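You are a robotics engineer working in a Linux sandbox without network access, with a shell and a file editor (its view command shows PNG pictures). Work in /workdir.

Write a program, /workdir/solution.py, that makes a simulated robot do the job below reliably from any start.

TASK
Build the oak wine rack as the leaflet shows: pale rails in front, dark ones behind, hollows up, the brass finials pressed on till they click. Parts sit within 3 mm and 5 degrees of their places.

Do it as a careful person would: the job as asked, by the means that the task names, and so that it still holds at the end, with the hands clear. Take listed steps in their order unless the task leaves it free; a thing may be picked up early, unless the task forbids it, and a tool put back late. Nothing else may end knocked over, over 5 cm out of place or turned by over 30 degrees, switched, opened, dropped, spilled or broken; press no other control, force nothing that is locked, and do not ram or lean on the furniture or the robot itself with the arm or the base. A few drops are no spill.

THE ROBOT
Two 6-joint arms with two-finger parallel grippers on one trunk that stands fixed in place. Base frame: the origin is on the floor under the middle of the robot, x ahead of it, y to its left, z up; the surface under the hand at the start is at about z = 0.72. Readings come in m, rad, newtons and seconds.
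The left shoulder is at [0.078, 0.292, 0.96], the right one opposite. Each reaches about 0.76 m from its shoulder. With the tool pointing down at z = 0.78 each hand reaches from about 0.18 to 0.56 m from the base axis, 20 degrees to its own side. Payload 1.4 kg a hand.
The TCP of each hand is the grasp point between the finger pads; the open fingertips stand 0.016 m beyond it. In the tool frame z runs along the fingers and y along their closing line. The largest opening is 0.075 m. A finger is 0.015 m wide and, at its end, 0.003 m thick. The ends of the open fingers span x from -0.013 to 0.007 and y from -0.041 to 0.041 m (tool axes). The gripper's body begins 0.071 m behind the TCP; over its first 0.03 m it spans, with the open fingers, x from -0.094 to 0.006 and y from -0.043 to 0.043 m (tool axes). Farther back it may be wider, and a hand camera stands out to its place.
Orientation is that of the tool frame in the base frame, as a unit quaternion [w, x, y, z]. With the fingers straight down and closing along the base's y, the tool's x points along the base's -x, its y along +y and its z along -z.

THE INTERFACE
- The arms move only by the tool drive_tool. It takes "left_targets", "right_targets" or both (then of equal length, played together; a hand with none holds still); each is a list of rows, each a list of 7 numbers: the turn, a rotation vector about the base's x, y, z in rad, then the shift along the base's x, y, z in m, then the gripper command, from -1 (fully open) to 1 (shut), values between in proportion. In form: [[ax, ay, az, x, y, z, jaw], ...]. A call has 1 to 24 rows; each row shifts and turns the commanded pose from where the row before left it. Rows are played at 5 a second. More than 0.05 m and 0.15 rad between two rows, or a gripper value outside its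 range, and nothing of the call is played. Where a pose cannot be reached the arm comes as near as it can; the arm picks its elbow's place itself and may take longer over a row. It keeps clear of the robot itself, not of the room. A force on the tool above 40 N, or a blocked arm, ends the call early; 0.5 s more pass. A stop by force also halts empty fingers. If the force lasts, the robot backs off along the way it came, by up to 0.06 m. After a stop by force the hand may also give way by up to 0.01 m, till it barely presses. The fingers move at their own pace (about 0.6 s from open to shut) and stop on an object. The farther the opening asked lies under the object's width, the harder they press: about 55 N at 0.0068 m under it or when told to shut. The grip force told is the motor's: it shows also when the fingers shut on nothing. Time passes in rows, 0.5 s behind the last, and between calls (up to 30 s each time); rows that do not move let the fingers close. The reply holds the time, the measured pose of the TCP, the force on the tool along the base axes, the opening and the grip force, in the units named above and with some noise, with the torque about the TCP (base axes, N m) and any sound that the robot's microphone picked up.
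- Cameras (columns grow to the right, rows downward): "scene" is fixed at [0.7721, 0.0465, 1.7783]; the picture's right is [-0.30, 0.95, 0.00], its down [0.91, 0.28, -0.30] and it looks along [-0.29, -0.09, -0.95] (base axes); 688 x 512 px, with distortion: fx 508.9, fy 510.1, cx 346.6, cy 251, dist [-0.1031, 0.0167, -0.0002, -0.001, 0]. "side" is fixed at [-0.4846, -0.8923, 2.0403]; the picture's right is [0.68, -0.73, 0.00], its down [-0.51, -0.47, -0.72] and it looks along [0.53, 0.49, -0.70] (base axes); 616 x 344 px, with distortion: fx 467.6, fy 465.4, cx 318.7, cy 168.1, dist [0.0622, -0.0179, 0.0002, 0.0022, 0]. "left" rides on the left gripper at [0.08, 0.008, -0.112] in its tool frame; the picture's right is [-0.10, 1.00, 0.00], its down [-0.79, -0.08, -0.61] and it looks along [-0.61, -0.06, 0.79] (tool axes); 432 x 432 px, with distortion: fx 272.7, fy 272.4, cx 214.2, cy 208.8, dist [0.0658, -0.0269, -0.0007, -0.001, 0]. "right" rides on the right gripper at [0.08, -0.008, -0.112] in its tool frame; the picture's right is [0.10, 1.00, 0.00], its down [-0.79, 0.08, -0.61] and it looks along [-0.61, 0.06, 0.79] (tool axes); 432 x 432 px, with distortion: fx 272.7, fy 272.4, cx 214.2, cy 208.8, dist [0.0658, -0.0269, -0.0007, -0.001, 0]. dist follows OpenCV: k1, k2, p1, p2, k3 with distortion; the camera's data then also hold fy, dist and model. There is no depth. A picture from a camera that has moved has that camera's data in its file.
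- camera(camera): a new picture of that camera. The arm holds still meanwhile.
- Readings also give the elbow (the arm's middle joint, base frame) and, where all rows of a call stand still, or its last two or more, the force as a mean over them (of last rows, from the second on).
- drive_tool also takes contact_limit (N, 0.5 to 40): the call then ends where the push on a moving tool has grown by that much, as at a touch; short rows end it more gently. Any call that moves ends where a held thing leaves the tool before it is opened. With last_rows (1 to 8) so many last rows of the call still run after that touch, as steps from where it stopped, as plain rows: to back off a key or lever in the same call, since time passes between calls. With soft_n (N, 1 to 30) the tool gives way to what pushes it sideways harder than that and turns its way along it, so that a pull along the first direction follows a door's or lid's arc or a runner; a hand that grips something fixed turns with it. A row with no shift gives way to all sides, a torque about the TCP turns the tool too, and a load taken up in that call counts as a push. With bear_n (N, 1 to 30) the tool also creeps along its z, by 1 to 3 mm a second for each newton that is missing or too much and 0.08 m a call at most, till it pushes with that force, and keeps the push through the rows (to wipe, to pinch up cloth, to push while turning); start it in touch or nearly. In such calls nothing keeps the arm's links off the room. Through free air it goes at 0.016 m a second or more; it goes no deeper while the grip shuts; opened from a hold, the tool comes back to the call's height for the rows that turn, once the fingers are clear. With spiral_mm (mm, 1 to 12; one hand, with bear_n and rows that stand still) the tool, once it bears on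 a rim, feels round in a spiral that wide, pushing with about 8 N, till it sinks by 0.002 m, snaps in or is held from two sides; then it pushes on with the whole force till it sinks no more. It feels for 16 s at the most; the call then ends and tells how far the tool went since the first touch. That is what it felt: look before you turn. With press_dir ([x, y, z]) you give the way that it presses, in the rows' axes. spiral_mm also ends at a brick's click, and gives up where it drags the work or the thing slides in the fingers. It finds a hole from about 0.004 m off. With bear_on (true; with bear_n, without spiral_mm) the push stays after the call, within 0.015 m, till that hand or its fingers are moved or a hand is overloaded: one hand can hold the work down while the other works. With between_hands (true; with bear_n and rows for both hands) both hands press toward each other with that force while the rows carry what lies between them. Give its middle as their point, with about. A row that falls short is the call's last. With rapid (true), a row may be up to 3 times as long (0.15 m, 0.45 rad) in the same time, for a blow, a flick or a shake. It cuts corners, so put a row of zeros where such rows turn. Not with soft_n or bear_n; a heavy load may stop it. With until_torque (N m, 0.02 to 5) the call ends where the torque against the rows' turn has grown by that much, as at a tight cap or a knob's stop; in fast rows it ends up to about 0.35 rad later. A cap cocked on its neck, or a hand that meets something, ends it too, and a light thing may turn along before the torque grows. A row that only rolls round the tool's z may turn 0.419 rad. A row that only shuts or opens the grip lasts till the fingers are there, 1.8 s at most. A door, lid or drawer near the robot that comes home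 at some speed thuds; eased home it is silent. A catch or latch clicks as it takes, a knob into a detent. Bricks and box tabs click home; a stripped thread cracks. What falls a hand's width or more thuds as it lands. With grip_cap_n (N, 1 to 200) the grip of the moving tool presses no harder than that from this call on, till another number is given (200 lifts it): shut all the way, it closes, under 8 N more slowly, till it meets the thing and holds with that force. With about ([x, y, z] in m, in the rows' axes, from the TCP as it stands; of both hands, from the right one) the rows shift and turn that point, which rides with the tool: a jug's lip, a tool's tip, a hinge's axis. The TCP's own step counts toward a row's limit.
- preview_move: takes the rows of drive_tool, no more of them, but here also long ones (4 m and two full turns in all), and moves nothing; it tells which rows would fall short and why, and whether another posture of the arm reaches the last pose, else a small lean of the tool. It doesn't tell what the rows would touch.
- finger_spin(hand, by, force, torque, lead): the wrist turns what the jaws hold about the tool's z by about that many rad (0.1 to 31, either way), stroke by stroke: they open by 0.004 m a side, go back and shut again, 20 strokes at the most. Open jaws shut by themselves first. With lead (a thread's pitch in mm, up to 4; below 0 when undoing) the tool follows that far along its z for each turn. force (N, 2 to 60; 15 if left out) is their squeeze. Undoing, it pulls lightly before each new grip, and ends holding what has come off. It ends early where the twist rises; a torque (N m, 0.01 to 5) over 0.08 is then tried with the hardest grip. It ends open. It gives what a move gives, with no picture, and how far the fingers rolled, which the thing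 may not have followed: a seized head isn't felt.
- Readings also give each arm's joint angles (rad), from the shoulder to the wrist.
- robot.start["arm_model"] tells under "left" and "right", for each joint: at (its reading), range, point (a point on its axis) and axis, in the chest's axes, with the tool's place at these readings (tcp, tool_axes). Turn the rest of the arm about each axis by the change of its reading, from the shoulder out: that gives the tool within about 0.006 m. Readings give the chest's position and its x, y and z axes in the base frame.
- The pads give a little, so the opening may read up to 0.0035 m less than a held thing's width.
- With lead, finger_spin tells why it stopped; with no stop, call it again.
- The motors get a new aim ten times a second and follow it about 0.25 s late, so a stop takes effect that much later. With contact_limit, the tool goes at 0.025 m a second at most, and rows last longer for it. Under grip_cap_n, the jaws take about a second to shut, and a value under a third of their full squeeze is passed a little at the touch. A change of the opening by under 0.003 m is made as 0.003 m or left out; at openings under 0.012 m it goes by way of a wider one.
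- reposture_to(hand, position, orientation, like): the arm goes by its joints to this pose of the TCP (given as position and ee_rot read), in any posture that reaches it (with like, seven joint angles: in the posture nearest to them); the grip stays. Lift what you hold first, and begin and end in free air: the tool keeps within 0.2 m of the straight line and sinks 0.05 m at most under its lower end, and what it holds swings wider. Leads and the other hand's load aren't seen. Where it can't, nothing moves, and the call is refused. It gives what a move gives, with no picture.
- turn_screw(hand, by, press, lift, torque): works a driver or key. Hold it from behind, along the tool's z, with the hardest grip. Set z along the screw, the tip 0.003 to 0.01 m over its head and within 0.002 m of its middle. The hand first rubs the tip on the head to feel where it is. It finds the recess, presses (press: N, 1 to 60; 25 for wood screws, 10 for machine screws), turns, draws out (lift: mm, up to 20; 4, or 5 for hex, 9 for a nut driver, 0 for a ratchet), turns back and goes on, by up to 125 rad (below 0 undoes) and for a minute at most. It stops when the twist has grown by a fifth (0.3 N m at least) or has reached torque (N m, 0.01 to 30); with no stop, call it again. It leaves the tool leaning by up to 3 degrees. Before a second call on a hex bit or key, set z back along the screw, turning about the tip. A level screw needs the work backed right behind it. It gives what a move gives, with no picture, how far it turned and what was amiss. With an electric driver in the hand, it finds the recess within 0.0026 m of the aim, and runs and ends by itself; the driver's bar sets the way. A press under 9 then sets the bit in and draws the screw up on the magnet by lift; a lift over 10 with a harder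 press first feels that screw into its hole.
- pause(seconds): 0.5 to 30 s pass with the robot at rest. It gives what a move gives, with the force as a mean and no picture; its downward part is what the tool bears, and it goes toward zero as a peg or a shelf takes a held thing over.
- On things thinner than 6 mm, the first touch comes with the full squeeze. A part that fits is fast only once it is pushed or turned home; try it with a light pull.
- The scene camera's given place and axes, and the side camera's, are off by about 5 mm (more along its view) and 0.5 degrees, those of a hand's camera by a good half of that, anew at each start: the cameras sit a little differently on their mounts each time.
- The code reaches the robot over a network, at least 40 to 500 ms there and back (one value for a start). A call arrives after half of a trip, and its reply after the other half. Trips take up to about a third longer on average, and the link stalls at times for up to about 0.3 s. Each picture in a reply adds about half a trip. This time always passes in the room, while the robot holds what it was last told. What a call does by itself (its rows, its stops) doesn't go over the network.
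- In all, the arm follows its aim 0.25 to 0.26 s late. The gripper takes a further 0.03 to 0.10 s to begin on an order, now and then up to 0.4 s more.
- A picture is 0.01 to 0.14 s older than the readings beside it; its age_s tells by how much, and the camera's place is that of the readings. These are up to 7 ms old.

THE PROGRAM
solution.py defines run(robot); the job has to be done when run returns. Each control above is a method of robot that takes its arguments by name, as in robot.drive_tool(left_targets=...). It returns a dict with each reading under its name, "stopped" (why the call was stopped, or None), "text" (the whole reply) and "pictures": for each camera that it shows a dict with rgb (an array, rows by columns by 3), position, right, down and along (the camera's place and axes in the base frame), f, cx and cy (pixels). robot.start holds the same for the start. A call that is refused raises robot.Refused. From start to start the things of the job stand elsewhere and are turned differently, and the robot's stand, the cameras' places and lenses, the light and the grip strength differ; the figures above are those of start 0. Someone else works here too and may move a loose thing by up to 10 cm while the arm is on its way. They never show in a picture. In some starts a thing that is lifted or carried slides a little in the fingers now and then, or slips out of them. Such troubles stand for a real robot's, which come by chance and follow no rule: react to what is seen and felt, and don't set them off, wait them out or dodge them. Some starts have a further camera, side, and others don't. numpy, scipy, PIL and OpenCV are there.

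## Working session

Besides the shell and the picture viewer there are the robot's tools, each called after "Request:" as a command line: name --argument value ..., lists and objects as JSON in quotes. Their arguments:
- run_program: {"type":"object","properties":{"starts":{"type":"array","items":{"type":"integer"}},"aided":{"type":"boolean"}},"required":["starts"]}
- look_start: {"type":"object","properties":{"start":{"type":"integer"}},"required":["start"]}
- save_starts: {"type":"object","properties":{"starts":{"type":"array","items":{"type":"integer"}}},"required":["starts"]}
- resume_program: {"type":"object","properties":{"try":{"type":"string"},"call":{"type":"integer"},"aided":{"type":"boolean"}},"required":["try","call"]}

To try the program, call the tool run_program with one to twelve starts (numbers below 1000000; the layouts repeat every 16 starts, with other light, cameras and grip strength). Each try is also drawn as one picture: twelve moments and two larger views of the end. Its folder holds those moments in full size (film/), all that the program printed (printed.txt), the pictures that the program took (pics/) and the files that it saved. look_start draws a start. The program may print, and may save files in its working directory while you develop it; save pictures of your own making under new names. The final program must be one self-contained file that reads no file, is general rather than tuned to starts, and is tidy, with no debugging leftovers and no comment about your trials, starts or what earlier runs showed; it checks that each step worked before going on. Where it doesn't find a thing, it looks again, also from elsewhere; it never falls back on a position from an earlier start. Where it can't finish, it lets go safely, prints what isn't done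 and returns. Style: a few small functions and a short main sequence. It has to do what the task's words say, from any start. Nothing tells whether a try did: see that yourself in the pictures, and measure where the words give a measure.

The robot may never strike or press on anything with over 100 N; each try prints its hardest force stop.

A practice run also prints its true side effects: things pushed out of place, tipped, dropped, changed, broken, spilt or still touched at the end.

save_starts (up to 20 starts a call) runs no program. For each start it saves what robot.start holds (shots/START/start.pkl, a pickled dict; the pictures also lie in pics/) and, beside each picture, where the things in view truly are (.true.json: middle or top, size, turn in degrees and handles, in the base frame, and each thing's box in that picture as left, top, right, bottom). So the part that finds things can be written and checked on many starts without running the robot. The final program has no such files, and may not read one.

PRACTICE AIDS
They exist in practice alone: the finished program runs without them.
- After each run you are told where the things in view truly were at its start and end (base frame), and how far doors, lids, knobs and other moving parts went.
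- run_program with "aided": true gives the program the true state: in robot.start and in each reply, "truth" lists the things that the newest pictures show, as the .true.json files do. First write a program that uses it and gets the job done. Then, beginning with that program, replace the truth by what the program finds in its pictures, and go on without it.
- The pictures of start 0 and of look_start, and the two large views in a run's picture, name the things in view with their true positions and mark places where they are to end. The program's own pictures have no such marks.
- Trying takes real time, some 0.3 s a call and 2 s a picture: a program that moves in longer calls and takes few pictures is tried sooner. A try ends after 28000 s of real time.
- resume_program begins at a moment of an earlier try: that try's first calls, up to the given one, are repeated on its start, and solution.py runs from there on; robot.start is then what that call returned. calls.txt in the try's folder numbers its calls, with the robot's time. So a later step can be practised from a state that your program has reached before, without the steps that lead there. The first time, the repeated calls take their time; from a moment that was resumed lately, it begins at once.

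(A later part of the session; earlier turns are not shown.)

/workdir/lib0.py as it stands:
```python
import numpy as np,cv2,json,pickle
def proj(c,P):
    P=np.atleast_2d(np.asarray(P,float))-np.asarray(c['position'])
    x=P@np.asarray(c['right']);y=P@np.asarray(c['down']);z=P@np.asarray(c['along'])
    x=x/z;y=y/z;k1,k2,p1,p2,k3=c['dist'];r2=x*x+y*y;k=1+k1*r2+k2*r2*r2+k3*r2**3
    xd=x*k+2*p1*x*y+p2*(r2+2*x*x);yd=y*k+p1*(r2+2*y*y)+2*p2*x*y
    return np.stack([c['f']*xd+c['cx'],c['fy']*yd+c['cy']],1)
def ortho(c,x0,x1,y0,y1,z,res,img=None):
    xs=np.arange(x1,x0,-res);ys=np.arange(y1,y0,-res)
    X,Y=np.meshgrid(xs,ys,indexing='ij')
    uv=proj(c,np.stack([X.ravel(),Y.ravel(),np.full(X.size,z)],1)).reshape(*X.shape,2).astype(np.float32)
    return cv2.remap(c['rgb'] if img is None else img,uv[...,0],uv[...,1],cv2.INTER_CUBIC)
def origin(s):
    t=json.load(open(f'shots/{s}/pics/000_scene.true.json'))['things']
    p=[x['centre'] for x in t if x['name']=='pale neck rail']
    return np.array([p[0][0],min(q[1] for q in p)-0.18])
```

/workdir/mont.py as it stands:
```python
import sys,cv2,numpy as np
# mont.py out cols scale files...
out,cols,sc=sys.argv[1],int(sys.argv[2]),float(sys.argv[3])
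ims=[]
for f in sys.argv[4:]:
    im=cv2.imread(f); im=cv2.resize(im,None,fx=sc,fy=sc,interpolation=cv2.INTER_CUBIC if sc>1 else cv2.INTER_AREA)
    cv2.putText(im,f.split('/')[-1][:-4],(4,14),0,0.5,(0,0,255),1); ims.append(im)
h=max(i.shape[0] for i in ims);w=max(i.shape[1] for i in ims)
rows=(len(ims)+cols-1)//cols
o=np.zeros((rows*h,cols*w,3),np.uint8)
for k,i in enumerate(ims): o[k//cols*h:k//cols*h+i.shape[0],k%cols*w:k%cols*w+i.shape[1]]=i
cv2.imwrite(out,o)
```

View /workdir/v/a.png

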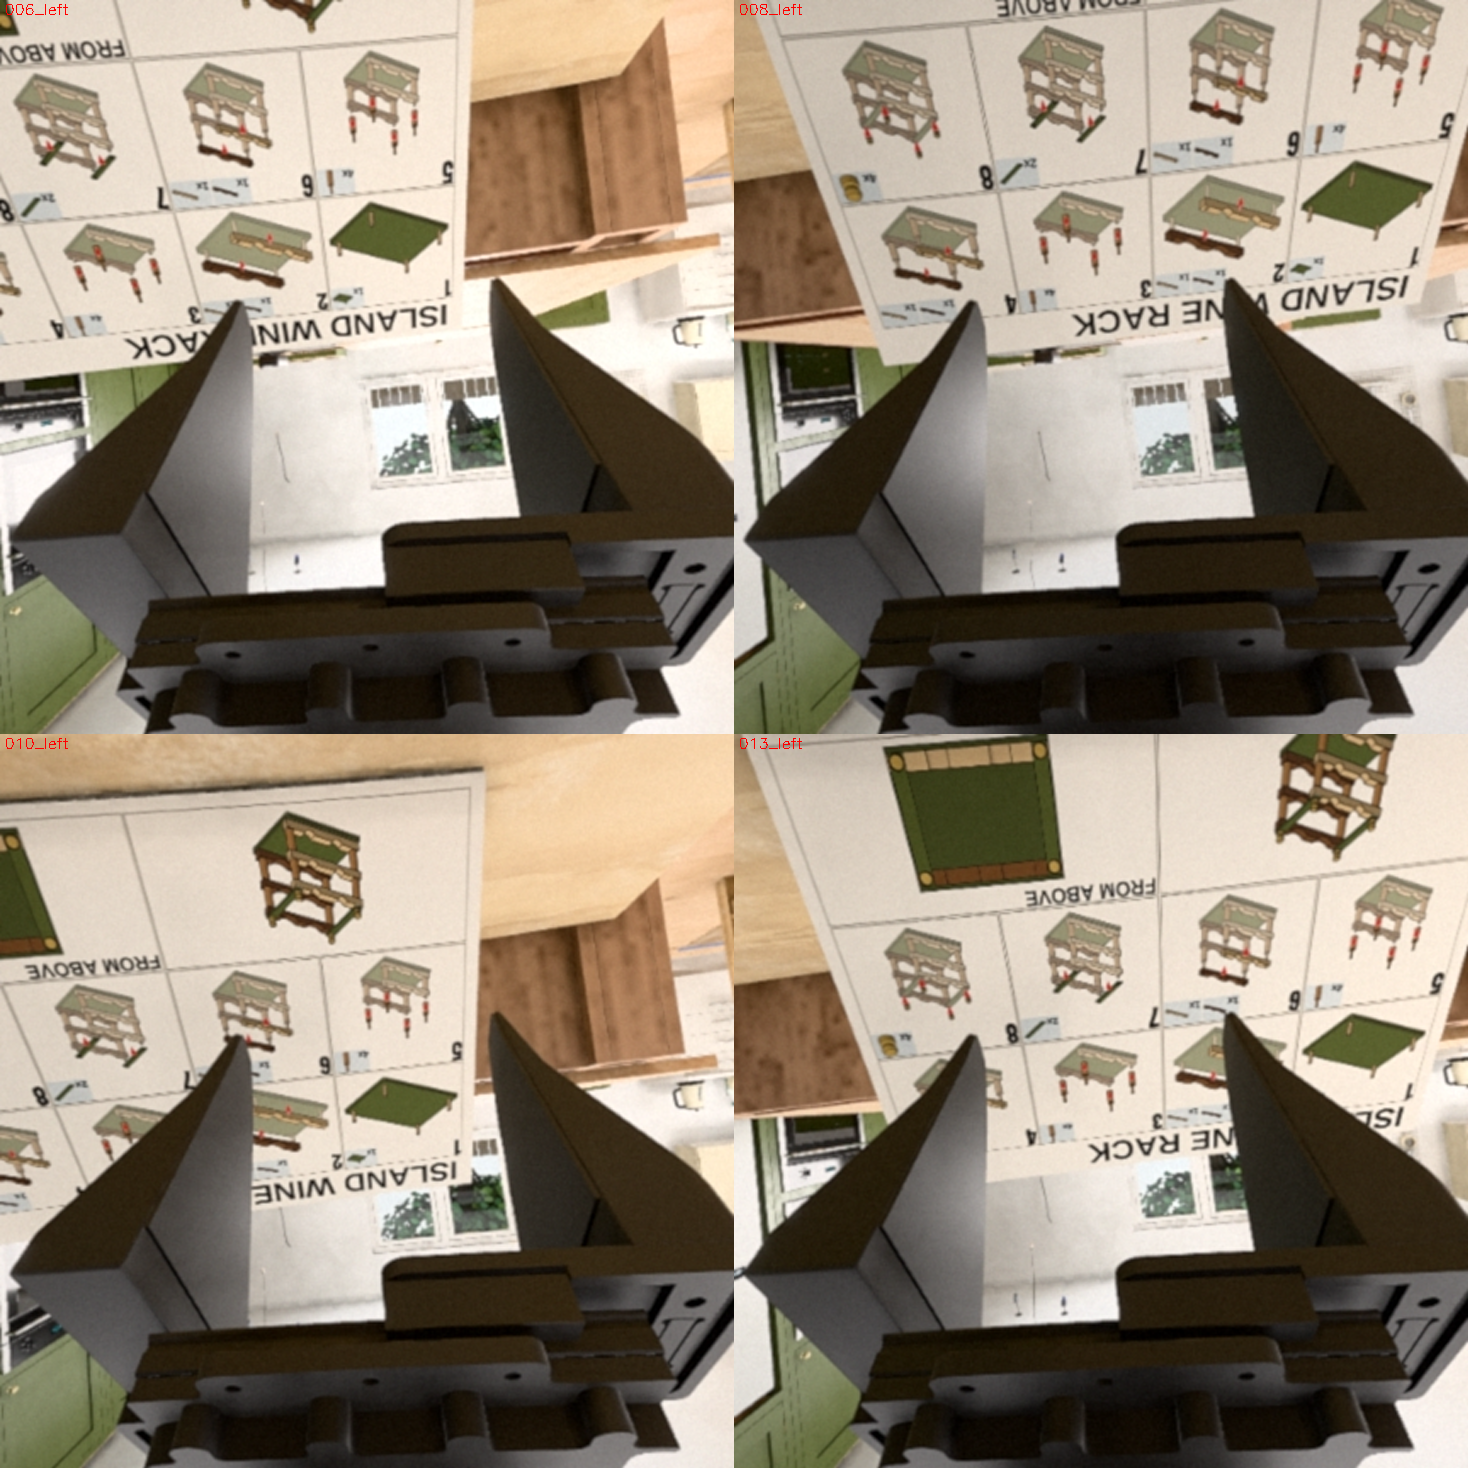

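View /workdir/v/b.png

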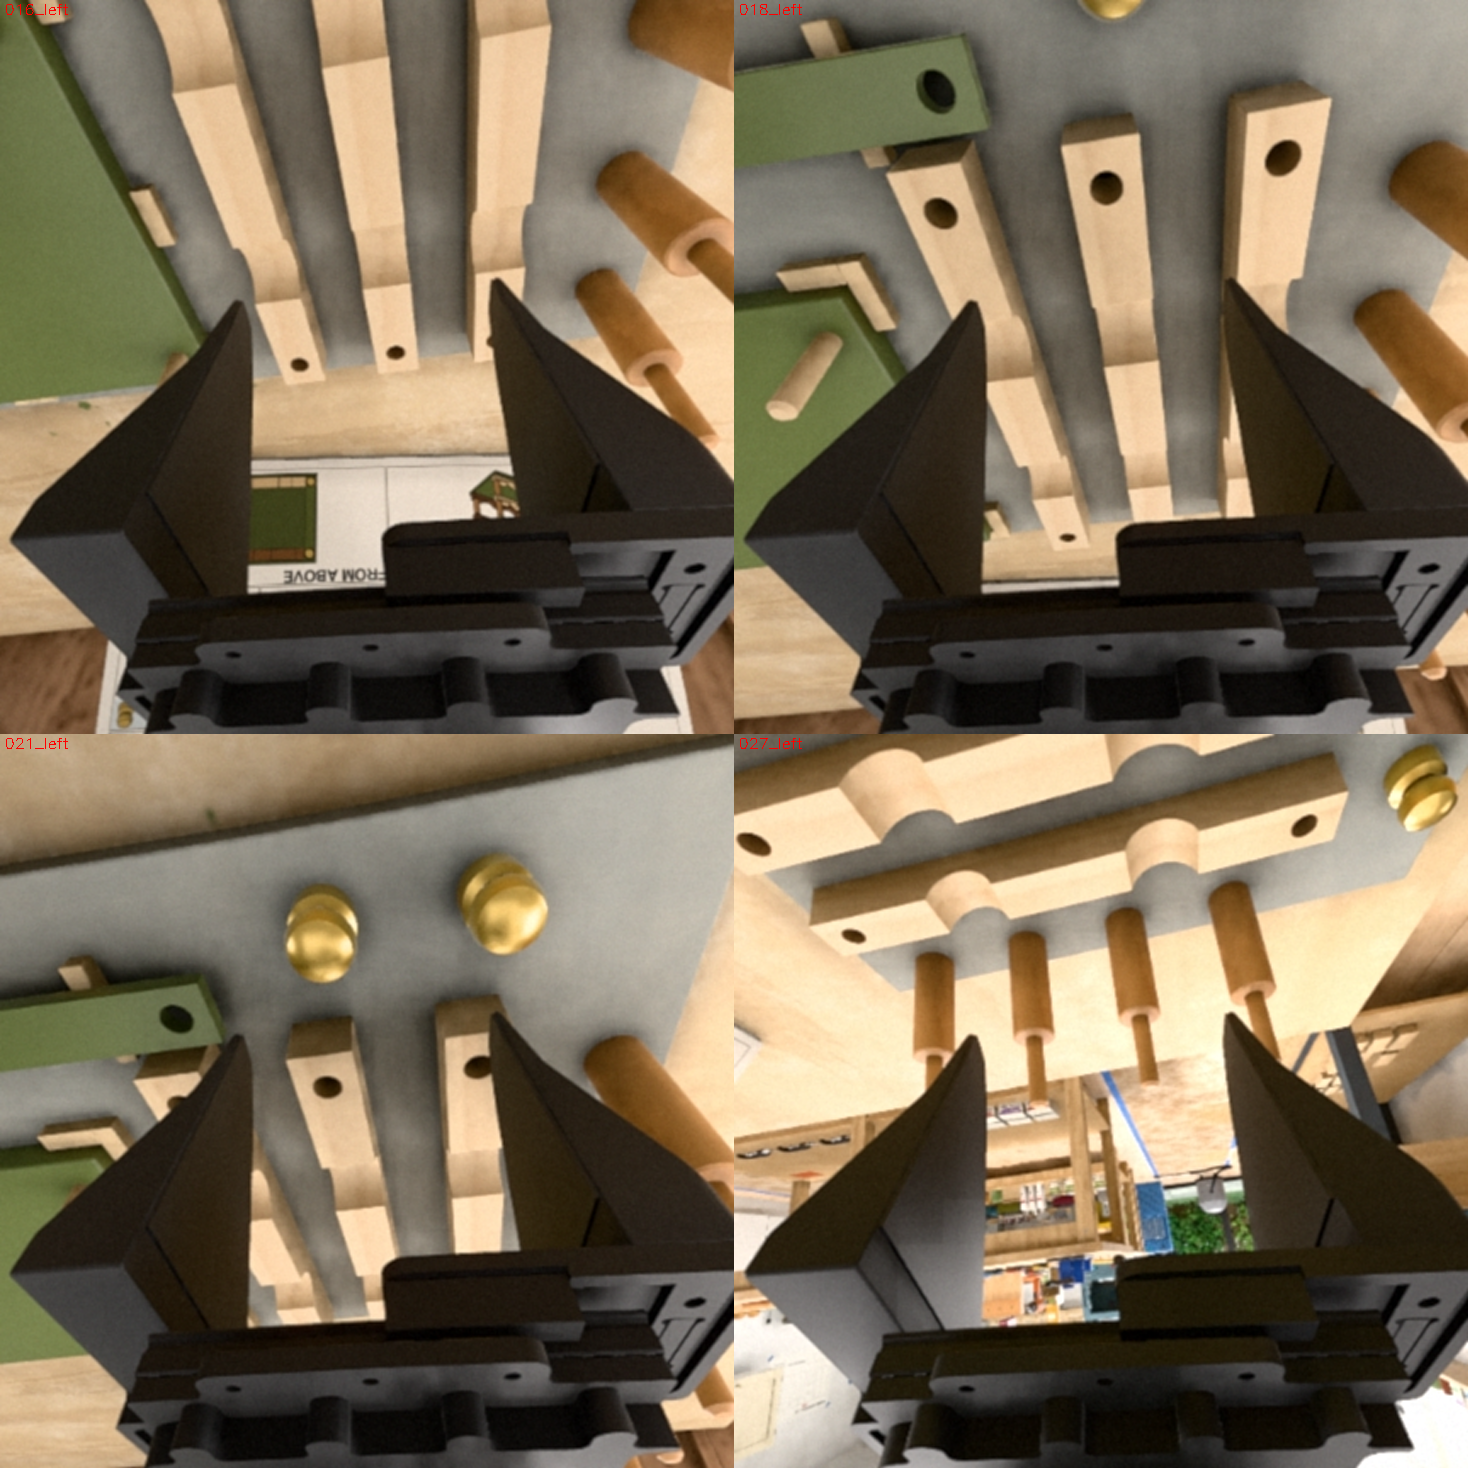

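```bash
cd /workdir
python3 -c "
import pickle,numpy as np
from scipy.spatial.transform import Rotation as Rot
np.set_printoptions(precision=4,suppress=True)
def zero(m,q):
    P=np.array(m['point']);A=np.array(m['axis']);at=np.array(m['at']);t=np.array(m['tcp']);R=np.array(m['tool_axes']).T
    for i in range(7):
        if i==2: continue
        M=Rot.from_rotvec(A[i]/np.linalg.norm(A[i])*(q[i]-at[i])).as_matrix();p=P[i].copy()
        P[i:]=(P[i:]-p)@M.T+p;A[i:]=A[i:]@M.T;t=M@(t-p)+p;R=M@R
    return P,A,t,R
for s in [0,1,2,5]:
  st=pickle.load(open(f'shots/{s}/start.pkl','rb'))
  for side in ['left','right']:
    P,A,t,R=zero(st['arm_model'][side],[0,0,0,np.pi/2,0,np.pi/2,0])
    if s==0: print(side);print(np.hstack([P,A]));print(R)
    print(s,side,t,P[4],P[5],P[6])
"

```

```text
left
[[ 0.06    0.3    -0.0409  0.      0.     -1.    ]
 [ 0.08    0.2999  0.      0.0001  1.      0.    ]
 [ 0.08    0.2999  0.      0.      0.      0.    ]
 [ 0.08    0.3     0.264   0.0001  1.      0.    ]
 [ 0.325   0.3     0.324   0.0001  1.     -0.    ]
 [ 0.399   0.3     0.3635 -0.0001 -0.      1.    ]
 [ 0.4343  0.3     0.324  -1.      0.     -0.    ]]
[[ 0.  0.  1.]
 [ 0.  1. -0.]
 [-1.  0.  0.]]
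0 left [0.5653 0.2999 0.28  ] [0.325 0.3   0.324] [0.399  0.3    0.3635] [0.4343 0.3    0.324 ]
right
[[ 0.06   -0.3    -0.0409  0.      0.      1.    ]
 [ 0.08   -0.3    -0.     -0.      1.     -0.    ]
 [ 0.08   -0.3    -0.      0.      0.      0.    ]
 [ 0.08   -0.3     0.264  -0.      1.     -0.    ]
 [ 0.325  -0.3     0.3239 -0.      1.      0.    ]
 [ 0.399  -0.3     0.3634 -0.0001  0.     -1.0001]
 [ 0.4342 -0.3     0.3239  1.     -0.     -0.0001]]
[[-0.0001  0.      1.    ]
 [ 0.0001  1.     -0.    ]
 [-1.0001  0.0001 -0.0001]]
0 right [ 0.5652 -0.3     0.2799] [ 0.325  -0.3     0.3239] [ 0.399  -0.3     0.3634] [ 0.4342 -0.3     0.3239]
1 left [0.5653 0.3    0.2801] [0.325  0.2999 0.324 ] [0.399  0.3    0.3635] [0.4343 0.3    0.324 ]
1 right [ 0.5653 -0.2999  0.28  ] [ 0.325  -0.2999  0.324 ] [ 0.399  -0.2999  0.3635] [ 0.4343 -0.3     0.324 ]
2 left [0.5653 0.3    0.2799] [0.325 0.3   0.324] [0.3991 0.3    0.3635] [0.4343 0.3001 0.324 ]
2 right [ 0.5653 -0.3     0.28  ] [ 0.325 -0.3    0.324] [ 0.3989 -0.3     0.3636] [ 0.4343 -0.3     0.324 ]
5 left [0.5653 0.3    0.2799] [0.325 0.3   0.324] [0.3991 0.3    0.3635] [0.4343 0.3    0.324 ]
5 right [ 0.5653 -0.3     0.28  ] [ 0.325  -0.2999  0.324 ] [ 0.3989 -0.3     0.3634] [ 0.4343 -0.3     0.324 ]
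```

```bash
cd /workdir; python3 -c "
from lib0 import *
acc=[]
for s in [9,13,0,7,15]:
    st=pickle.load(open(f'shots/{s}/start.pkl','rb'));c=st['pictures']['scene'];o=origin(s)
    a=ortho(c,o[0]-0.22,o[0]+0.18,o[1]-0.41,o[1]+0.41,0.75,0.0005)[...,::-1].copy()
    for x in np.arange(-0.2,0.18,0.05):
        r=int(round((0.18-x)/0.0005));cv2.line(a,(0,r),(12,r),(0,0,255));cv2.putText(a,'%.2f'%x,(14,r+4),0,0.4,(0,0,255))
    for y in np.arange(-0.4,0.41,0.05):
        r=int(round((0.41-y)/0.0005));cv2.line(a,(r,0),(r,12),(0,0,255));cv2.putText(a,'%.2f'%y,(r-14,24),0,0.4,(0,0,255))
    cv2.imwrite(f'v/o{s}.png',a)
"
```

```text
(no output)
```

View /workdir/v/o9.png

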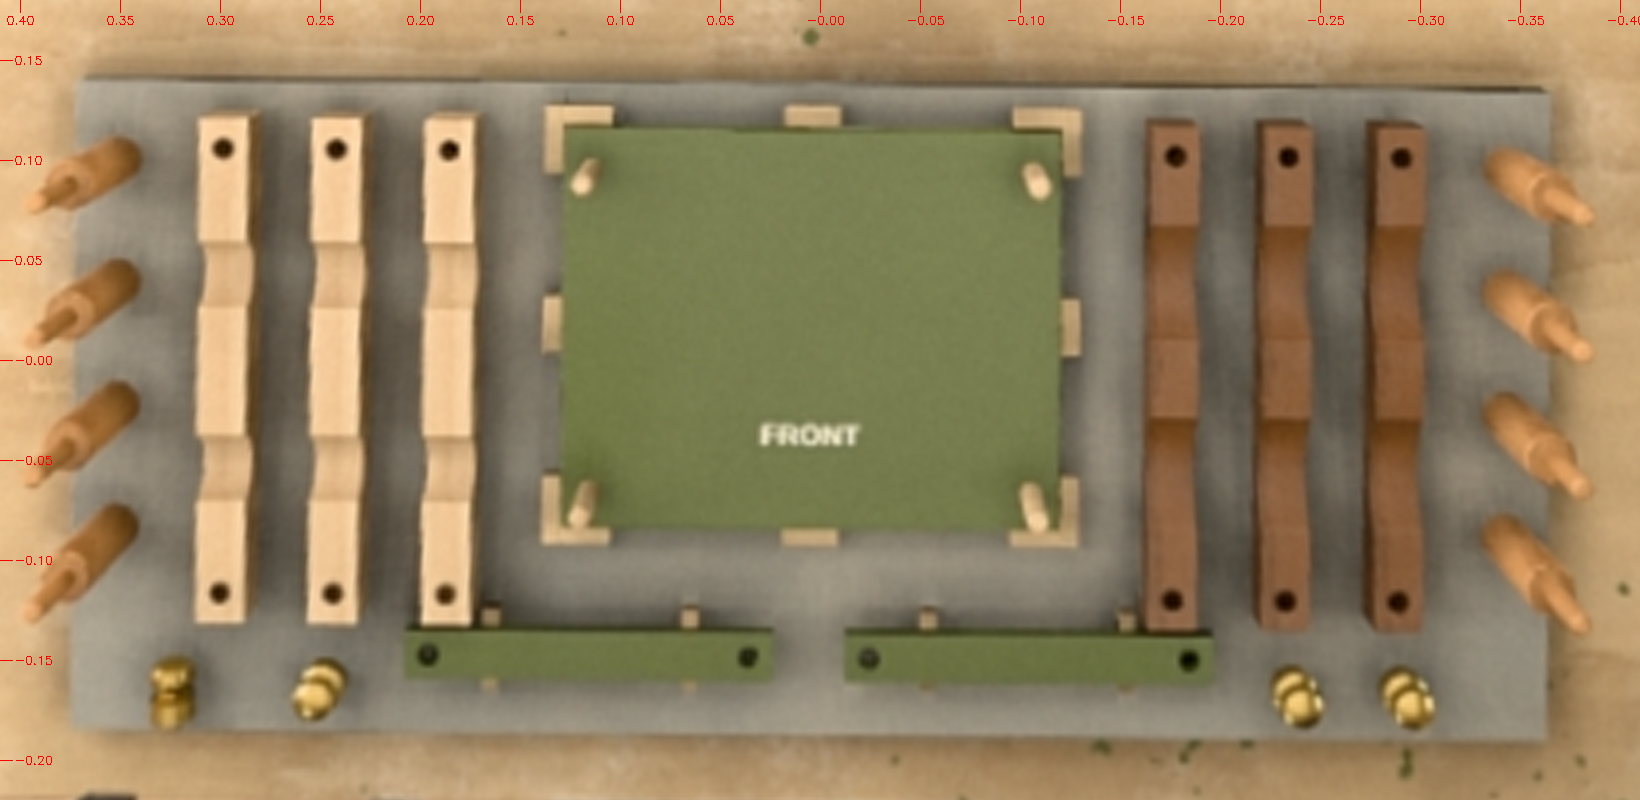

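```bash
cd /workdir; cat > kin0.py <<'E'
import numpy as np,pickle
from scipy.spatial.transform import Rotation as Rot
DOWN=np.diag([-1.,1,-1])
def rv(w):
    w=np.asarray(w,float);a=np.linalg.norm(w)
    if a<1e-12: return np.eye(3)
    k=w/a;K=np.array([[0,-k[2],k[1]],[k[2],0,-k[0]],[-k[1],k[0],0]])
    return np.eye(3)+np.sin(a)*K+(1-np.cos(a))*K@K
def lg(R): return Rot.from_matrix(R).as_rotvec()
def Rx(a): return rv([a,0,0])
def Ry(a): return rv([0,a,0])
def Rz(a): return rv([0,0,a])
def qrot(q): return Rot.from_quat([q[1],q[2],q[3],q[0]]).as_matrix()
J6=[0,1,3,4,5,6]
class Kin:
    def __init__(s,start,side):
        m=start['arm_model'][side];c=np.array(start['chest position'])
        s.P=np.array(m['point'])[J6]+c;A=np.array(m['axis'])[J6];s.A=A/np.linalg.norm(A,axis=1)[:,None]
        s.at=np.array(m['at'])[J6];s.lim=np.array(m['range'])[J6];s.t=np.array(m['tcp'])+c
        s.R=Rot.from_matrix(np.array(m['tool_axes']).T).as_matrix()
    def fk(s,q,full=False):
        R=np.eye(3);t=np.zeros(3);P=[];A=[]
        for i in range(6):
            P.append(R@s.P[i]+t);A.append(R@s.A[i]);M=rv(s.A[i]*(q[i]-s.at[i]))
            t=t+R@(s.P[i]-M@s.P[i]);R=R@M
        p=R@s.t+t;P=np.array(P);A=np.array(A)
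        J=np.vstack([np.cross(A,p-P).T,A.T])
        return (p,R@s.R,J,P,A) if full else (p,R@s.R,J)
    def ik(s,p,R,q=None):
        q=np.array([0,0.3,1.6,0.8,1.57,0.]) if q is None else np.array(q,float)
        for _ in range(60):
            a,B,J=s.fk(q);e=np.r_[p-a,0.2*lg(R@B.T)];J[3:]*=0.2
            if np.linalg.norm(e)<1e-5:break
            d=J.T@np.linalg.solve(J@J.T+1e-4*np.eye(6),e);q=q+d*min(1,0.4/np.abs(d).max())
            q=np.clip(q,s.lim[:,0],s.lim[:,1])
        return q,np.linalg.norm(e)
    def margin(s,p,R):
        q,e=s.ik(np.array(p),R)
        if e>5e-4: return -e*1000,q
        lim=s.lim.copy();lim[2,0]=0.24
        return np.degrees(min((q-lim[:,0]).min(),(lim[:,1]-q).min())),q
E
python3 -c "
from kin0 import *
np.set_printoptions(precision=2,suppress=True,linewidth=200)
st=pickle.load(open('shots/0/start.pkl','rb'));L=Kin(st,'left');R=Kin(st,'right')
print(L.ik(np.array([0.45,0.3,0.85]),DOWN), L.ik(np.array([0.68,0.3,0.98]),Ry(-0.8)@DOWN))
for O in [(0.57,0.01),(0.52,-0.14),(0.52,0.06),(0.47,-0.14),(0.42,0.01)]:
  for name,K,sg in [('L',L,1),('R',R,-1)]:
    for z in [0.765,0.975]:
      for dx in [0.08,-0.08]:
        out=[]
        for t in [-25,0,20,30,40,50]:
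            # camera toward own side (below when t>0)
            M=Rz(-sg*np.pi/2)@Ry(-np.radians(t))@DOWN
            out.append(K.margin([O[0]+dx,O[1],z],M)[0])
        out2=[]
        for t in [0,15,25]:
            M=Rz(sg*np.pi/2)@Ry(np.radians(t))@DOWN
            out2.append(K.margin([O[0]+dx,O[1],z],M)[0])
        print(O,name,z,dx,np.array(out).round(0),np.array(out2).round(0))
"

```

```text
(array([-0.  ,  0.71,  1.39,  1.05,  1.57, -0.  ]), np.float64(9.161430078752089e-06)) (array([-0.  ,  0.95,  0.61,  0.79,  1.57, -0.  ]), np.float64(5.5888336779553005e-06))
(0.57, 0.01) L 0.765 0.08 [-160. -115.  -85.  -72.  -59.  -41.] [-86. -68. -51.]
(0.57, 0.01) L 0.765 -0.08 [-51.  -9.  40.  51.  53.  44.] [-6.  2.  3.]
(0.57, 0.01) L 0.975 0.08 [-163. -139. -125. -112.  -95.  -75.] [-111.  -96.  -88.]
(0.57, 0.01) L 0.975 -0.08 [-114.  -62.  -49.   -5.   20.   34.] [-49.   2.   3.]
(0.57, 0.01) R 0.765 0.08 [-170. -123.  -93.  -78.  -64.  -44.] [-93. -73. -63.]
(0.57, 0.01) R 0.765 -0.08 [-61. -20.  37.  50.  54.  45.] [-13.  -1.   1.]
(0.57, 0.01) R 0.975 0.08 [-172. -148. -133. -116. -100.  -79.] [-118. -104.  -94.]
(0.57, 0.01) R 0.975 -0.08 [-116.  -63.  -41.  -16.   19.   35.] [-56. -16.   1.]
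(0.52, -0.14) L 0.765 0.08 [-209. -155. -111.  -90.  -66.  -53.] [-108.  -90.  -77.]
(0.52, -0.14) L 0.765 -0.08 [-113.  -58.  -15.   28.   48.   53.] [-68. -57. -56.]
(0.52, -0.14) L 0.975 0.08 [-211. -183. -149. -123.  -90.  -82.] [-137. -114. -105.]
(0.52, -0.14) L 0.975 -0.08 [-144.  -90.  -57.  -35.   -8.   35.] [-90. -65. -56.]
(0.52, -0.14) R 0.765 0.08 [-66. -35. -15.  -7.  -1.  11.] [-16.  -5.  -2.]
(0.52, -0.14) R 0.765 -0.08 [22. 43. 50. 47. 45. 39.] [11. 17. 20.]
(0.52, -0.14) R 0.975 0.08 [-95. -69. -53. -48. -41. -34.] [-55. -46. -39.]
(0.52, -0.14) R 0.975 -0.08 [-118.    1.   13.   18.   22.   26.] [ 6. 15. 20.]
(0.52, 0.06) L 0.765 0.08 [-99. -57. -34. -21. -10.   0.] [-34. -17.  -9.]
(0.52, 0.06) L 0.765 -0.08 [-29.  35.  54.  59.  52.  42.] [1. 5. 7.]
(0.52, 0.06) L 0.975 0.08 [-116.  -86.  -67.  -65.  -46.  -38.] [-62. -49. -38.]
(0.52, 0.06) L 0.975 -0.08 [-116.  -92.   11.   20.   29.   38.] [1. 5. 7.]
(0.52, 0.06) R 0.765 0.08 [-163. -100.  -76.  -57.  -36.  -25.] [-64. -50. -38.]
(0.52, 0.06) R 0.765 -0.08 [-66. -18.  43.  57.  57.  49.] [-42. -31. -28.]
(0.52, 0.06) R 0.975 0.08 [-167. -136. -117.  -98.  -75.  -58.] [-95. -85. -72.]
(0.52, 0.06) R 0.975 -0.08 [-121.  -66.  -35.    9.   30.   46.] [-51. -31. -28.]
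(0.47, -0.14) L 0.765 0.08 [-166. -126.  -79.  -50.  -37.  -18.] [-94. -65. -50.]
(0.47, -0.14) L 0.765 -0.08 [-92. -44.  29.  51.  63.  56.] [-78. -71. -70.]
(0.47, -0.14) L 0.975 0.08 [-184. -153. -111.  -97.  -73.  -50.] [-109.  -93.  -79.]
(0.47, -0.14) L 0.975 -0.08 [-131.  -78.  -34.   -9.   33.   53.] [-118.  -71.  -70.]
(0.47, -0.14) R 0.765 0.08 [-31.  14.  32.  37.  41.  39.] [15. 19. 22.]
(0.47, -0.14) R 0.765 -0.08 [29. 50. 53. 50. 47. 39.] [ 9. 15. 19.]
(0.47, -0.14) R 0.975 0.08 [-93. -61. -72. -66. -48. -17.] [-103.  -17.  -45.]
(0.47, -0.14) R 0.975 -0.08 [-55.   8.  18.  23.  27.  31.] [ 9. 15. 19.]
(0.42, 0.01) L 0.765 0.08 [-60. -17.  37.  49.  53.  43.] [-4.  2.  4.]
(0.42, 0.01) L 0.765 -0.08 [ 7. 42. 66. 60. 53. 46.] [-47. -32. -26.]
(0.42, 0.01) L 0.975 0.08 [-113.  -64.  -35.  -21.   16.   31.] [-54. -24.   4.]
(0.42, 0.01) L 0.975 -0.08 [-198.   -1.   23.   33.   44.   49.] [-47. -32. -26.]
(0.42, 0.01) R 0.765 0.08 [-68. -27.  31.  47.  54.  44.] [-11.   0.   1.]
(0.42, 0.01) R 0.765 -0.08 [-12.  40.  65.  64.  56.  49.] [-55. -41. -36.]
(0.42, 0.01) R 0.975 0.08 [-116.  -66.  -28.  -21.   13.   32.] [-44. -28.   1.]
(0.42, 0.01) R 0.975 -0.08 [-188.  -26.   22.   33.   45.   50.] [-55. -41. -36.]
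```

```bash
cd /workdir
cat > dev0.py <<'E'
import sys; sys.path.insert(0,'/workdir')
from kin0 import *
np.set_printoptions(precision=4,suppress=True,linewidth=200)
class Arm:
    def __init__(s,robot,side,log):
        s.r=robot;s.side=side;s.K=Kin(robot.start,side);s.jaw=-1;s.log=log;s.o=robot.start
        s.p=np.array(robot.start[side+'_position']);s.R=qrot(robot.start[side+'_ee_rot']);s.q,_=s.K.ik(s.p,s.R,s.K.at)
    def go(s,p,R,jaw=None,n=None,quiet=False,**kw):
        if jaw is not None:s.jaw=jaw
        p=np.array(p,float);q,e=s.K.ik(p,R,s.q)
        if e>3e-4: print('unreachable',p,e);return None
        w=lg(R@s.R.T);d=p-s.p
        n=n or int(max(1,np.ceil(np.linalg.norm(d)/0.03),np.ceil(np.linalg.norm(w)/0.11)))
        rows=[];a,A=s.p,s.R
        for k in range(1,n+1):
            b,B=(p,R) if k==n else s.K.fk(s.q+(q-s.q)*k/n)[:2]
            rows.append([*map(float,lg(B@A.T)),*map(float,b-a),s.jaw]);a,A=b,B
        for k in range(0,n,24): o=s.r.drive_tool(**{s.side+'_targets':rows[k:k+24]},**kw)
        s.p,s.R,s.q,s.o=p,R,q,o
        qm=np.array(o[s.side+'_joint angles'])[J6]
        if not quiet: print('cmd',p,'dp',(np.array(o[s.side+'_position'])-p)*1e3,'dq',np.round((qm-q)*1e3),'F',o[s.side+'_contact_force'],o['stopped'])
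        s.log.append(dict(kind='move',side=s.side,p=p,R=R,q=q,o={k:v for k,v in o.items() if k!='pictures'}))
        return o
    def shot(s,cam=None):
        o=s.r.camera(camera=cam or s.side);c=o['pictures'][cam or s.side]
        s.log.append(dict(kind='pic',side=s.side,cam=cam or s.side,c=c,qc=s.q,o={k:v for k,v in s.o.items() if k!='pictures'},truth=o.get('truth')))
        return c
E
cat > solution.py <<'E'
import sys,time; sys.path.insert(0,'/workdir')
from dev0 import *
def run(robot):
    log=[];t0=time.time()
    A={s:Arm(robot,s,log) for s in ['left','right']}
    L=A['left'];M=Ry(-0.6)@DOWN
    p=np.array([0.5,0.2,0.92]);L.go(p,M)
    for ax in range(3):
        for d in [2]*6+[-2]*12+[2]*6:
            p=p+np.eye(3)[ax]*d*1e-3;L.go(p,M)
    for k in range(3): 
        o=robot.pause(seconds=2.0);print(o['left_position'],o['left_contact_force'])
    print('time',time.time()-t0)
    A['left'].go([0.3,0.4,1.0],Ry(-0.3)@DOWN);A['right'].go([0.3,-0.4,1.0],Ry(-0.3)@DOWN)
    A['left'].shot('scene')
    rng=np.random.default_rng(1)
    tr=robot.start['truth'];pl=[x['centre'] for x in tr if x['name']=='pale neck rail']
    O=np.array([pl[0][0]+0.02,min(q[1] for q in pl)-0.18,0])
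    for side,sg in [('left',1),('right',-1)]:
        a=A[side];n=0
        while n<20:
            y=rng.uniform(-0.05,0.26)*sg;p=O+[rng.uniform(-0.17,0.1),y,rng.uniform(0.83,0.92)]
            if abs(y)>0.17:p[2]=max(p[2],0.885)
            M=Rz(rng.uniform(-1.6,1.6))@Ry(-rng.uniform(0,0.8))@DOWN
            if a.K.margin(p,M)[0]<6: continue
            q,_=a.K.ik(p,M,a.q)
            ok=True
            for f in np.linspace(0,1,12):
                b,B,_=a.K.fk(a.q+(q-a.q)*f);cam=b+B@[0.08,0,-0.112]
                for x,m in [(b,0.035),(cam,0.045)]:
                    if x[2]<(0.848 if abs(x[1]-O[1])>0.27 else 0.79)+m: ok=False
            if not ok: continue
            a.go(p,M);a.shot();n+=1
        a.go([0.35,0.25*sg,0.98],Ry(-0.3)@DOWN);a.go([0.3,0.4*sg,1.0],Ry(-0.3)@DOWN)
    print('time',time.time()-t0)
    pickle.dump(dict(log=log,start=robot.start,O=O),open('log.pkl','wb'))
E
```

```text
(no output)
```

Request:
run_program --starts '[0,1]' --aided true

```text
start 0: the program ran to its end; ended at 198 s after 164 calls; force stops 0; side effects: none; picture: runs/004_start0/film.png
truly, at the start (base frame, m): pale neck rail middle [0.45, 0.09, 0.75], turned 0.0 degrees; dark bottle rail middle [0.45, -0.27, 0.75], turned 0.0 degrees; turned post middle [0.55, 0.262, 0.793], turned -90.0 degrees; turned post middle [0.488, 0.262, 0.793], turned -90.0 degrees; turned post middle [0.426, 0.262, 0.793], turned -90.0 degrees; turned post middle [0.364, 0.262, 0.793], turned -90.0 degrees; pale neck rail middle [0.45, 0.146, 0.75], turned 0.0 degrees; dark bottle rail middle [0.45, -0.326, 0.75], turned 0.0 degrees; turned post middle [0.55, -0.442, 0.793], turned -90.0 degrees; turned post middle [0.488, -0.442, 0.793], turned -90.0 degrees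; turned post middle [0.426, -0.442, 0.793], turned -90.0 degrees; turned post middle [0.364, -0.442, 0.793], turned -90.0 degrees; pale neck rail middle [0.45, 0.202, 0.75], turned 0.0 degrees; dark bottle rail middle [0.45, -0.382, 0.75], turned 0.0 degrees; side tie middle [0.307, 0.02, 0.751], turned 0.0 degrees; side tie middle [0.307, -0.2, 0.751], turned 0.0 degrees
truly, at the end (base frame, m): pale neck rail middle [0.45, 0.09, 0.75], turned 0.0 degrees; dark bottle rail middle [0.45, -0.27, 0.75], turned 0.0 degrees; turned post middle [0.55, 0.262, 0.793], turned -90.0 degrees; turned post middle [0.488, 0.262, 0.793], turned -90.0 degrees; turned post middle [0.426, 0.262, 0.793], turned -90.0 degrees; turned post middle [0.364, 0.262, 0.793], turned -90.0 degrees; pale neck rail middle [0.45, 0.146, 0.75], turned 0.0 degrees; dark bottle rail middle [0.45, -0.326, 0.75], turned 0.0 degrees; turned post middle [0.55, -0.442, 0.793], turned -90.0 degrees; turned post middle [0.488, -0.442, 0.793], turned -90.0 degrees; turned post middle [0.426, -0.442, 0.793], turned -90.0 degrees; turned post middle [0.364, -0.442, 0.793], turned -90.0 degrees; pale neck rail middle [0.45, 0.202, 0.75], turned 0.0 degrees; dark bottle rail middle [0.45, -0.382, 0.75], turned 0.0 degrees; side tie middle [0.307, 0.02, 0.751], turned 0.0 degrees; side tie middle [0.307, -0.2, 0.751], turned 0.0 degrees
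 dq [ -4. -20.  12.  16.  -9.   3.] F [-2.7, -0.9, -0.2] None
cmd [ 0.3507 -0.2674  0.885 ] dp [-1.3127 -0.987  -1.9   ] dq [-7. 10. -7. 12. -8. -6.] F [0.1, 0.3, -0.4] None
cmd [ 0.5632 -0.1609  0.8863] dp [1.4329 2.4231 5.1265] dq [  6. -18.  14. -19.   5.   8.] F [-4.5, -1.3, -0.9] None
cmd [ 0.4068 -0.1358  0.9147] dp [ 3.4998  1.7801 -3.8841] dq [ -7.  16. -13.  -9. -13. -13.] F [1.7, 2.4, 0.8] None
cmd [ 0.3971 -0.2751  0.8877] dp [-0.5425 -0.5252 -3.4362] dq [ 3. 13. -4.  4. 10.  4.] F [2.8, 0.3, 0.4] None
cmd [ 0.3045 -0.1962  0.8744] dp [ 3.3848 -1.2211 -0.9214] dq [-5. 10. -7. -6.  6.  7.] F [2.8, 0.2, -0.3] None
cmd [ 0.4196 -0.2719  0.885 ] dp [0.247  1.6476 0.5   ] dq [  1. -14.  16. -19.  -7.  -1.] F [-2.3, -0.5, -0.6] None
cmd [ 0.5697 -0.1341  0.8536] dp [-2.937  -2.0122  5.7068] dq [  2. -26.  24.  -0.  12.  -0.] F [-6.1, -1.7, -0.3] None
cmd [ 0.4702 -0.2899  0.885 ] dp [ 3.8142  5.2711 -6.7   ] dq [  8.  22. -10. -12. -10.  -2.] F [3.3, 0.1, 0.2] None
cmd [ 0.4004 -0.1785  0.8729] dp [-2.2007 -0.888  -4.7367] dq [ -5.  18.  -6.   9. -10.  -8.] F [0.7, 0.2, -0.1] None
cmd [ 0.4047 -0.2142  0.9012] dp [-1.2977 -0.464  -2.5491] dq [ 4. 10. -8. 13. 14.  8.] F [0.6, 0.0, 0.7] None
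cmd [ 0.4625 -0.267   0.885 ] dp [ 0.6077 -0.1681  2.9   ] dq [ -0. -13.  10. -10.   3.   1.] F [-4.4, -0.4, -0.6] None
cmd [ 0.56   -0.0633  0.8786] dp [ 4.4266 -5.3846  3.499 ] dq [-10. -14.  13. -15.   4. -10.] F [-6.2, -1.9, -1.2] None
cmd [ 0.3092 -0.2296  0.8468] dp [-0.0509  2.9897 -4.5114] dq [  7.  34. -12.  -1.  -8.  -6.] F [1.9, 0.8, 0.0] None
cmd [ 0.3746 -0.2624  0.885 ] dp [0.2955 1.6852 1.1   ] dq [  1.  -8.   6.  -8.  -8. -15.] F [-1.6, -0.3, -0.1] None
cmd [ 0.445  -0.0995  0.8706] dp [-3.6825 -5.9424 -0.1935] dq [ -9. -14.  13.  13.  10.   3.] F [-2.8, -0.5, -0.4] None
cmd [ 0.4813 -0.2869  0.9061] dp [0.2713 3.4293 1.6479] dq [  5. -13.  12. -13.  -8.   4.] F [-1.8, 0.2, -0.7] None
cmd [ 0.3973 -0.0766  0.8384] dp [-0.8712 -3.0874 -6.4228] dq [ -9.  20.  -5.   7. -11. -10.] F [1.2, 0.2, -1.1] None
cmd [ 0.3778 -0.1219  0.8388] dp [-1.7486 -0.7547 -1.4944] dq [  5.   8. -11.  21.  11.   4.] F [1.6, 1.8, 0.0] None
cmd [ 0.3092 -0.228   0.8687] dp [-2.0923  1.0175 -3.6518] dq [ 1. 11.  2. -2. -9.  0.] F [-0.4, 0.2, -1.3] None
cmd [ 0.35 -0.25  0.98] dp [-1.4  0.6 -7.4] dq [ -0.   6.  20. -17. -11. -17.] F [0.7, -0.3, -2.4] None
cmd [ 0.3 -0.4  1. ] dp [ 6.6 -1.2 -0.6] dq [ 12.  19. -15. -11.  10.  11.] F [0.7, -1.4, 0.6] None
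time 152.11988019943237

start 1: the program ran to its end; ended at 218 s after 164 calls; force stops 0; side effects: none; picture: runs/004_start1/film.png
truly, at the start (base frame, m): pale neck rail middle [0.5, 0.14, 0.75], turned 0.0 degrees; dark bottle rail middle [0.5, -0.22, 0.75], turned 0.0 degrees; turned post middle [0.6, 0.312, 0.793], turned -90.0 degrees; turned post middle [0.538, 0.312, 0.793], turned -90.0 degrees; turned post middle [0.476, 0.312, 0.793], turned -90.0 degrees; turned post middle [0.414, 0.312, 0.793], turned -90.0 degrees; pale neck rail middle [0.5, 0.196, 0.75], turned 0.0 degrees; dark bottle rail middle [0.5, -0.276, 0.75], turned 0.0 degrees; turned post middle [0.6, -0.392, 0.793], turned -90.0 degrees; turned post middle [0.538, -0.392, 0.793], turned -90.0 degrees; turned post middle [0.476, -0.392, 0.793], turned -90.0 degrees; turned post middle [0.414, -0.392, 0.793], turned -90.0 degrees; pale neck rail middle [0.5, 0.252, 0.75], turned 0.0 degrees; dark bottle rail middle [0.5, -0.332, 0.75], turned 0.0 degrees; side tie middle [0.357, 0.07, 0.751], turned 0.0 degrees; side tie middle [0.357, -0.15, 0.751], turned 0.0 degrees
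truly, at the end (base frame, m): pale neck rail middle [0.5, 0.14, 0.75], turned 0.0 degrees; dark bottle rail middle [0.5, -0.22, 0.75], turned 0.0 degrees; turned post middle [0.6, 0.312, 0.793], turned -90.0 degrees; turned post middle [0.538, 0.312, 0.793], turned -90.0 degrees; turned post middle [0.476, 0.312, 0.793], turned -90.0 degrees; turned post middle [0.414, 0.312, 0.793], turned -90.0 degrees; pale neck rail middle [0.5, 0.196, 0.75], turned 0.0 degrees; dark bottle rail middle [0.5, -0.276, 0.75], turned 0.0 degrees; turned post middle [0.6, -0.392, 0.793], turned -90.0 degrees; turned post middle [0.538, -0.392, 0.793], turned -90.0 degrees; turned post middle [0.476, -0.392, 0.793], turned -90.0 degrees; turned post middle [0.414, -0.392, 0.793], turned -90.0 degrees; pale neck rail middle [0.5, 0.252, 0.75], turned 0.0 degrees; dark bottle rail middle [0.5, -0.332, 0.75], turned 0.0 degrees; side tie middle [0.357, 0.07, 0.751], turned 0.0 degrees; side tie middle [0.357, -0.15, 0.751], turned 0.0 degrees
2.6159] dq [ -5. -21.  21. -21. -14. -14.] F [-2.1, -4.2, -0.6] None
cmd [ 0.4471 -0.2251  0.8877] dp [-0.3425  0.8748 -4.5362] dq [ 7. 18. -7.  5. 12. 11.] F [3.6, 0.2, 0.1] None
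cmd [ 0.3545 -0.1462  0.8744] dp [ 3.8848  0.3789 -3.4214] dq [ -0.  22. -12.  -7.  11.  13.] F [1.1, 0.2, -0.2] None
cmd [ 0.4696 -0.2219  0.885 ] dp [1.447  3.1476 1.1   ] dq [  2. -11.  11. -19.  -9.   4.] F [-0.3, 0.1, 0.3] None
cmd [ 0.5202 -0.2399  0.885 ] dp [6.0142 2.6711 2.8   ] dq [  2. -16.  13. -33.  -6.  -9.] F [-6.4, -1.0, -2.0] None
cmd [ 0.4504 -0.1285  0.8729] dp [-2.9007 -0.688  -6.4367] dq [-1. 19. -3. 10. -7. -7.] F [-1.4, -0.6, -0.6] None
cmd [ 0.4547 -0.1642  0.9012] dp [ 0.8023 -0.064  -4.2491] dq [  3.  22. -17.  16.  11.   8.] F [1.6, 0.5, 0.9] None
cmd [ 0.5125 -0.217   0.885 ] dp [0.9077 1.3319 3.9   ] dq [  4. -13.  10. -14.   9.  12.] F [-4.0, -0.1, -0.5] None
cmd [ 0.3592 -0.1796  0.8468] dp [ 0.6491 -1.7103 -4.2114] dq [ -9.  25. -14.  10. -11. -17.] F [3.4, -0.5, -0.8] None
cmd [ 0.4246 -0.2124  0.885 ] dp [-0.4045  3.0852  2.2   ] dq [  6. -13.  10. -13.  -5. -10.] F [-1.3, -0.6, -0.6] None
cmd [ 0.495  -0.0495  0.8706] dp [ 0.5175 -3.2424  3.2065] dq [-3. -8. -1. 11. 13.  7.] F [-4.0, -0.3, -0.7] None
cmd [ 0.4473 -0.0266  0.8384] dp [2.0288 0.8126 4.0772] dq [ -2. -10.   3.  -9.  -9. -11.] F [1.0, 0.7, -0.1] None
cmd [ 0.4278 -0.0719  0.8388] dp [ 0.1514  0.5453 -5.9944] dq [  4.  27. -20.  15.  11.  15.] F [3.2, 2.1, 0.1] None
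cmd [ 0.3592 -0.178   0.8687] dp [ 3.3077  4.5175 -3.2518] dq [  5.  21. -13.  -9.  -9.  -8.] F [-0.2, 1.4, 0.0] None
cmd [ 0.3554 -0.1096  0.8374] dp [2.9448 2.6539 4.5328] dq [ -4. -10.  -6.  -5. -12. -14.] F [0.4, 1.7, 1.3] None
cmd [ 0.3751 -0.0092  0.9167] dp [ 2.4922 -1.5275  1.1136] dq [-5. -2.  1. -2.  2.  4.] F [-3.3, -1.8, -2.1] None
cmd [ 0.4544 -0.031   0.8605] dp [-4.2173 -0.9246  3.9725] dq [  6. -13.   5.  14.   9.  11.] F [-0.5, 0.4, 0.2] None
cmd [ 0.3749 -0.1344  0.8869] dp [-0.064   2.7393 -5.5577] dq [ 3. 18. -5. -7. -9. -6.] F [-0.6, -0.8, -1.2] None
cmd [ 0.5624 -0.2403  0.9124] dp [-5.5346 -1.3989  2.7223] dq [ -1. -15.  11.  14.   4.   7.] F [-0.1, 0.5, 0.8] None
cmd [ 0.3564 -0.0408  0.8359] dp [-0.95   -3.2401 -5.7007] dq [-2. 14.  1.  1.  7. 11.] F [-0.4, 0.1, 0.8] None
cmd [ 0.35 -0.25  0.98] dp [-0.4  1.9 -6.6] dq [  3.  15.  11.  -9.  -9. -12.] F [0.9, -0.3, -1.0] None
cmd [ 0.3 -0.4  1. ] dp [ 4.2 -1.9  0.2] dq [  5.  16. -14.  -5.  10.   8.] F [1.3, -0.1, -0.1] None
time 166.20420241355896
```

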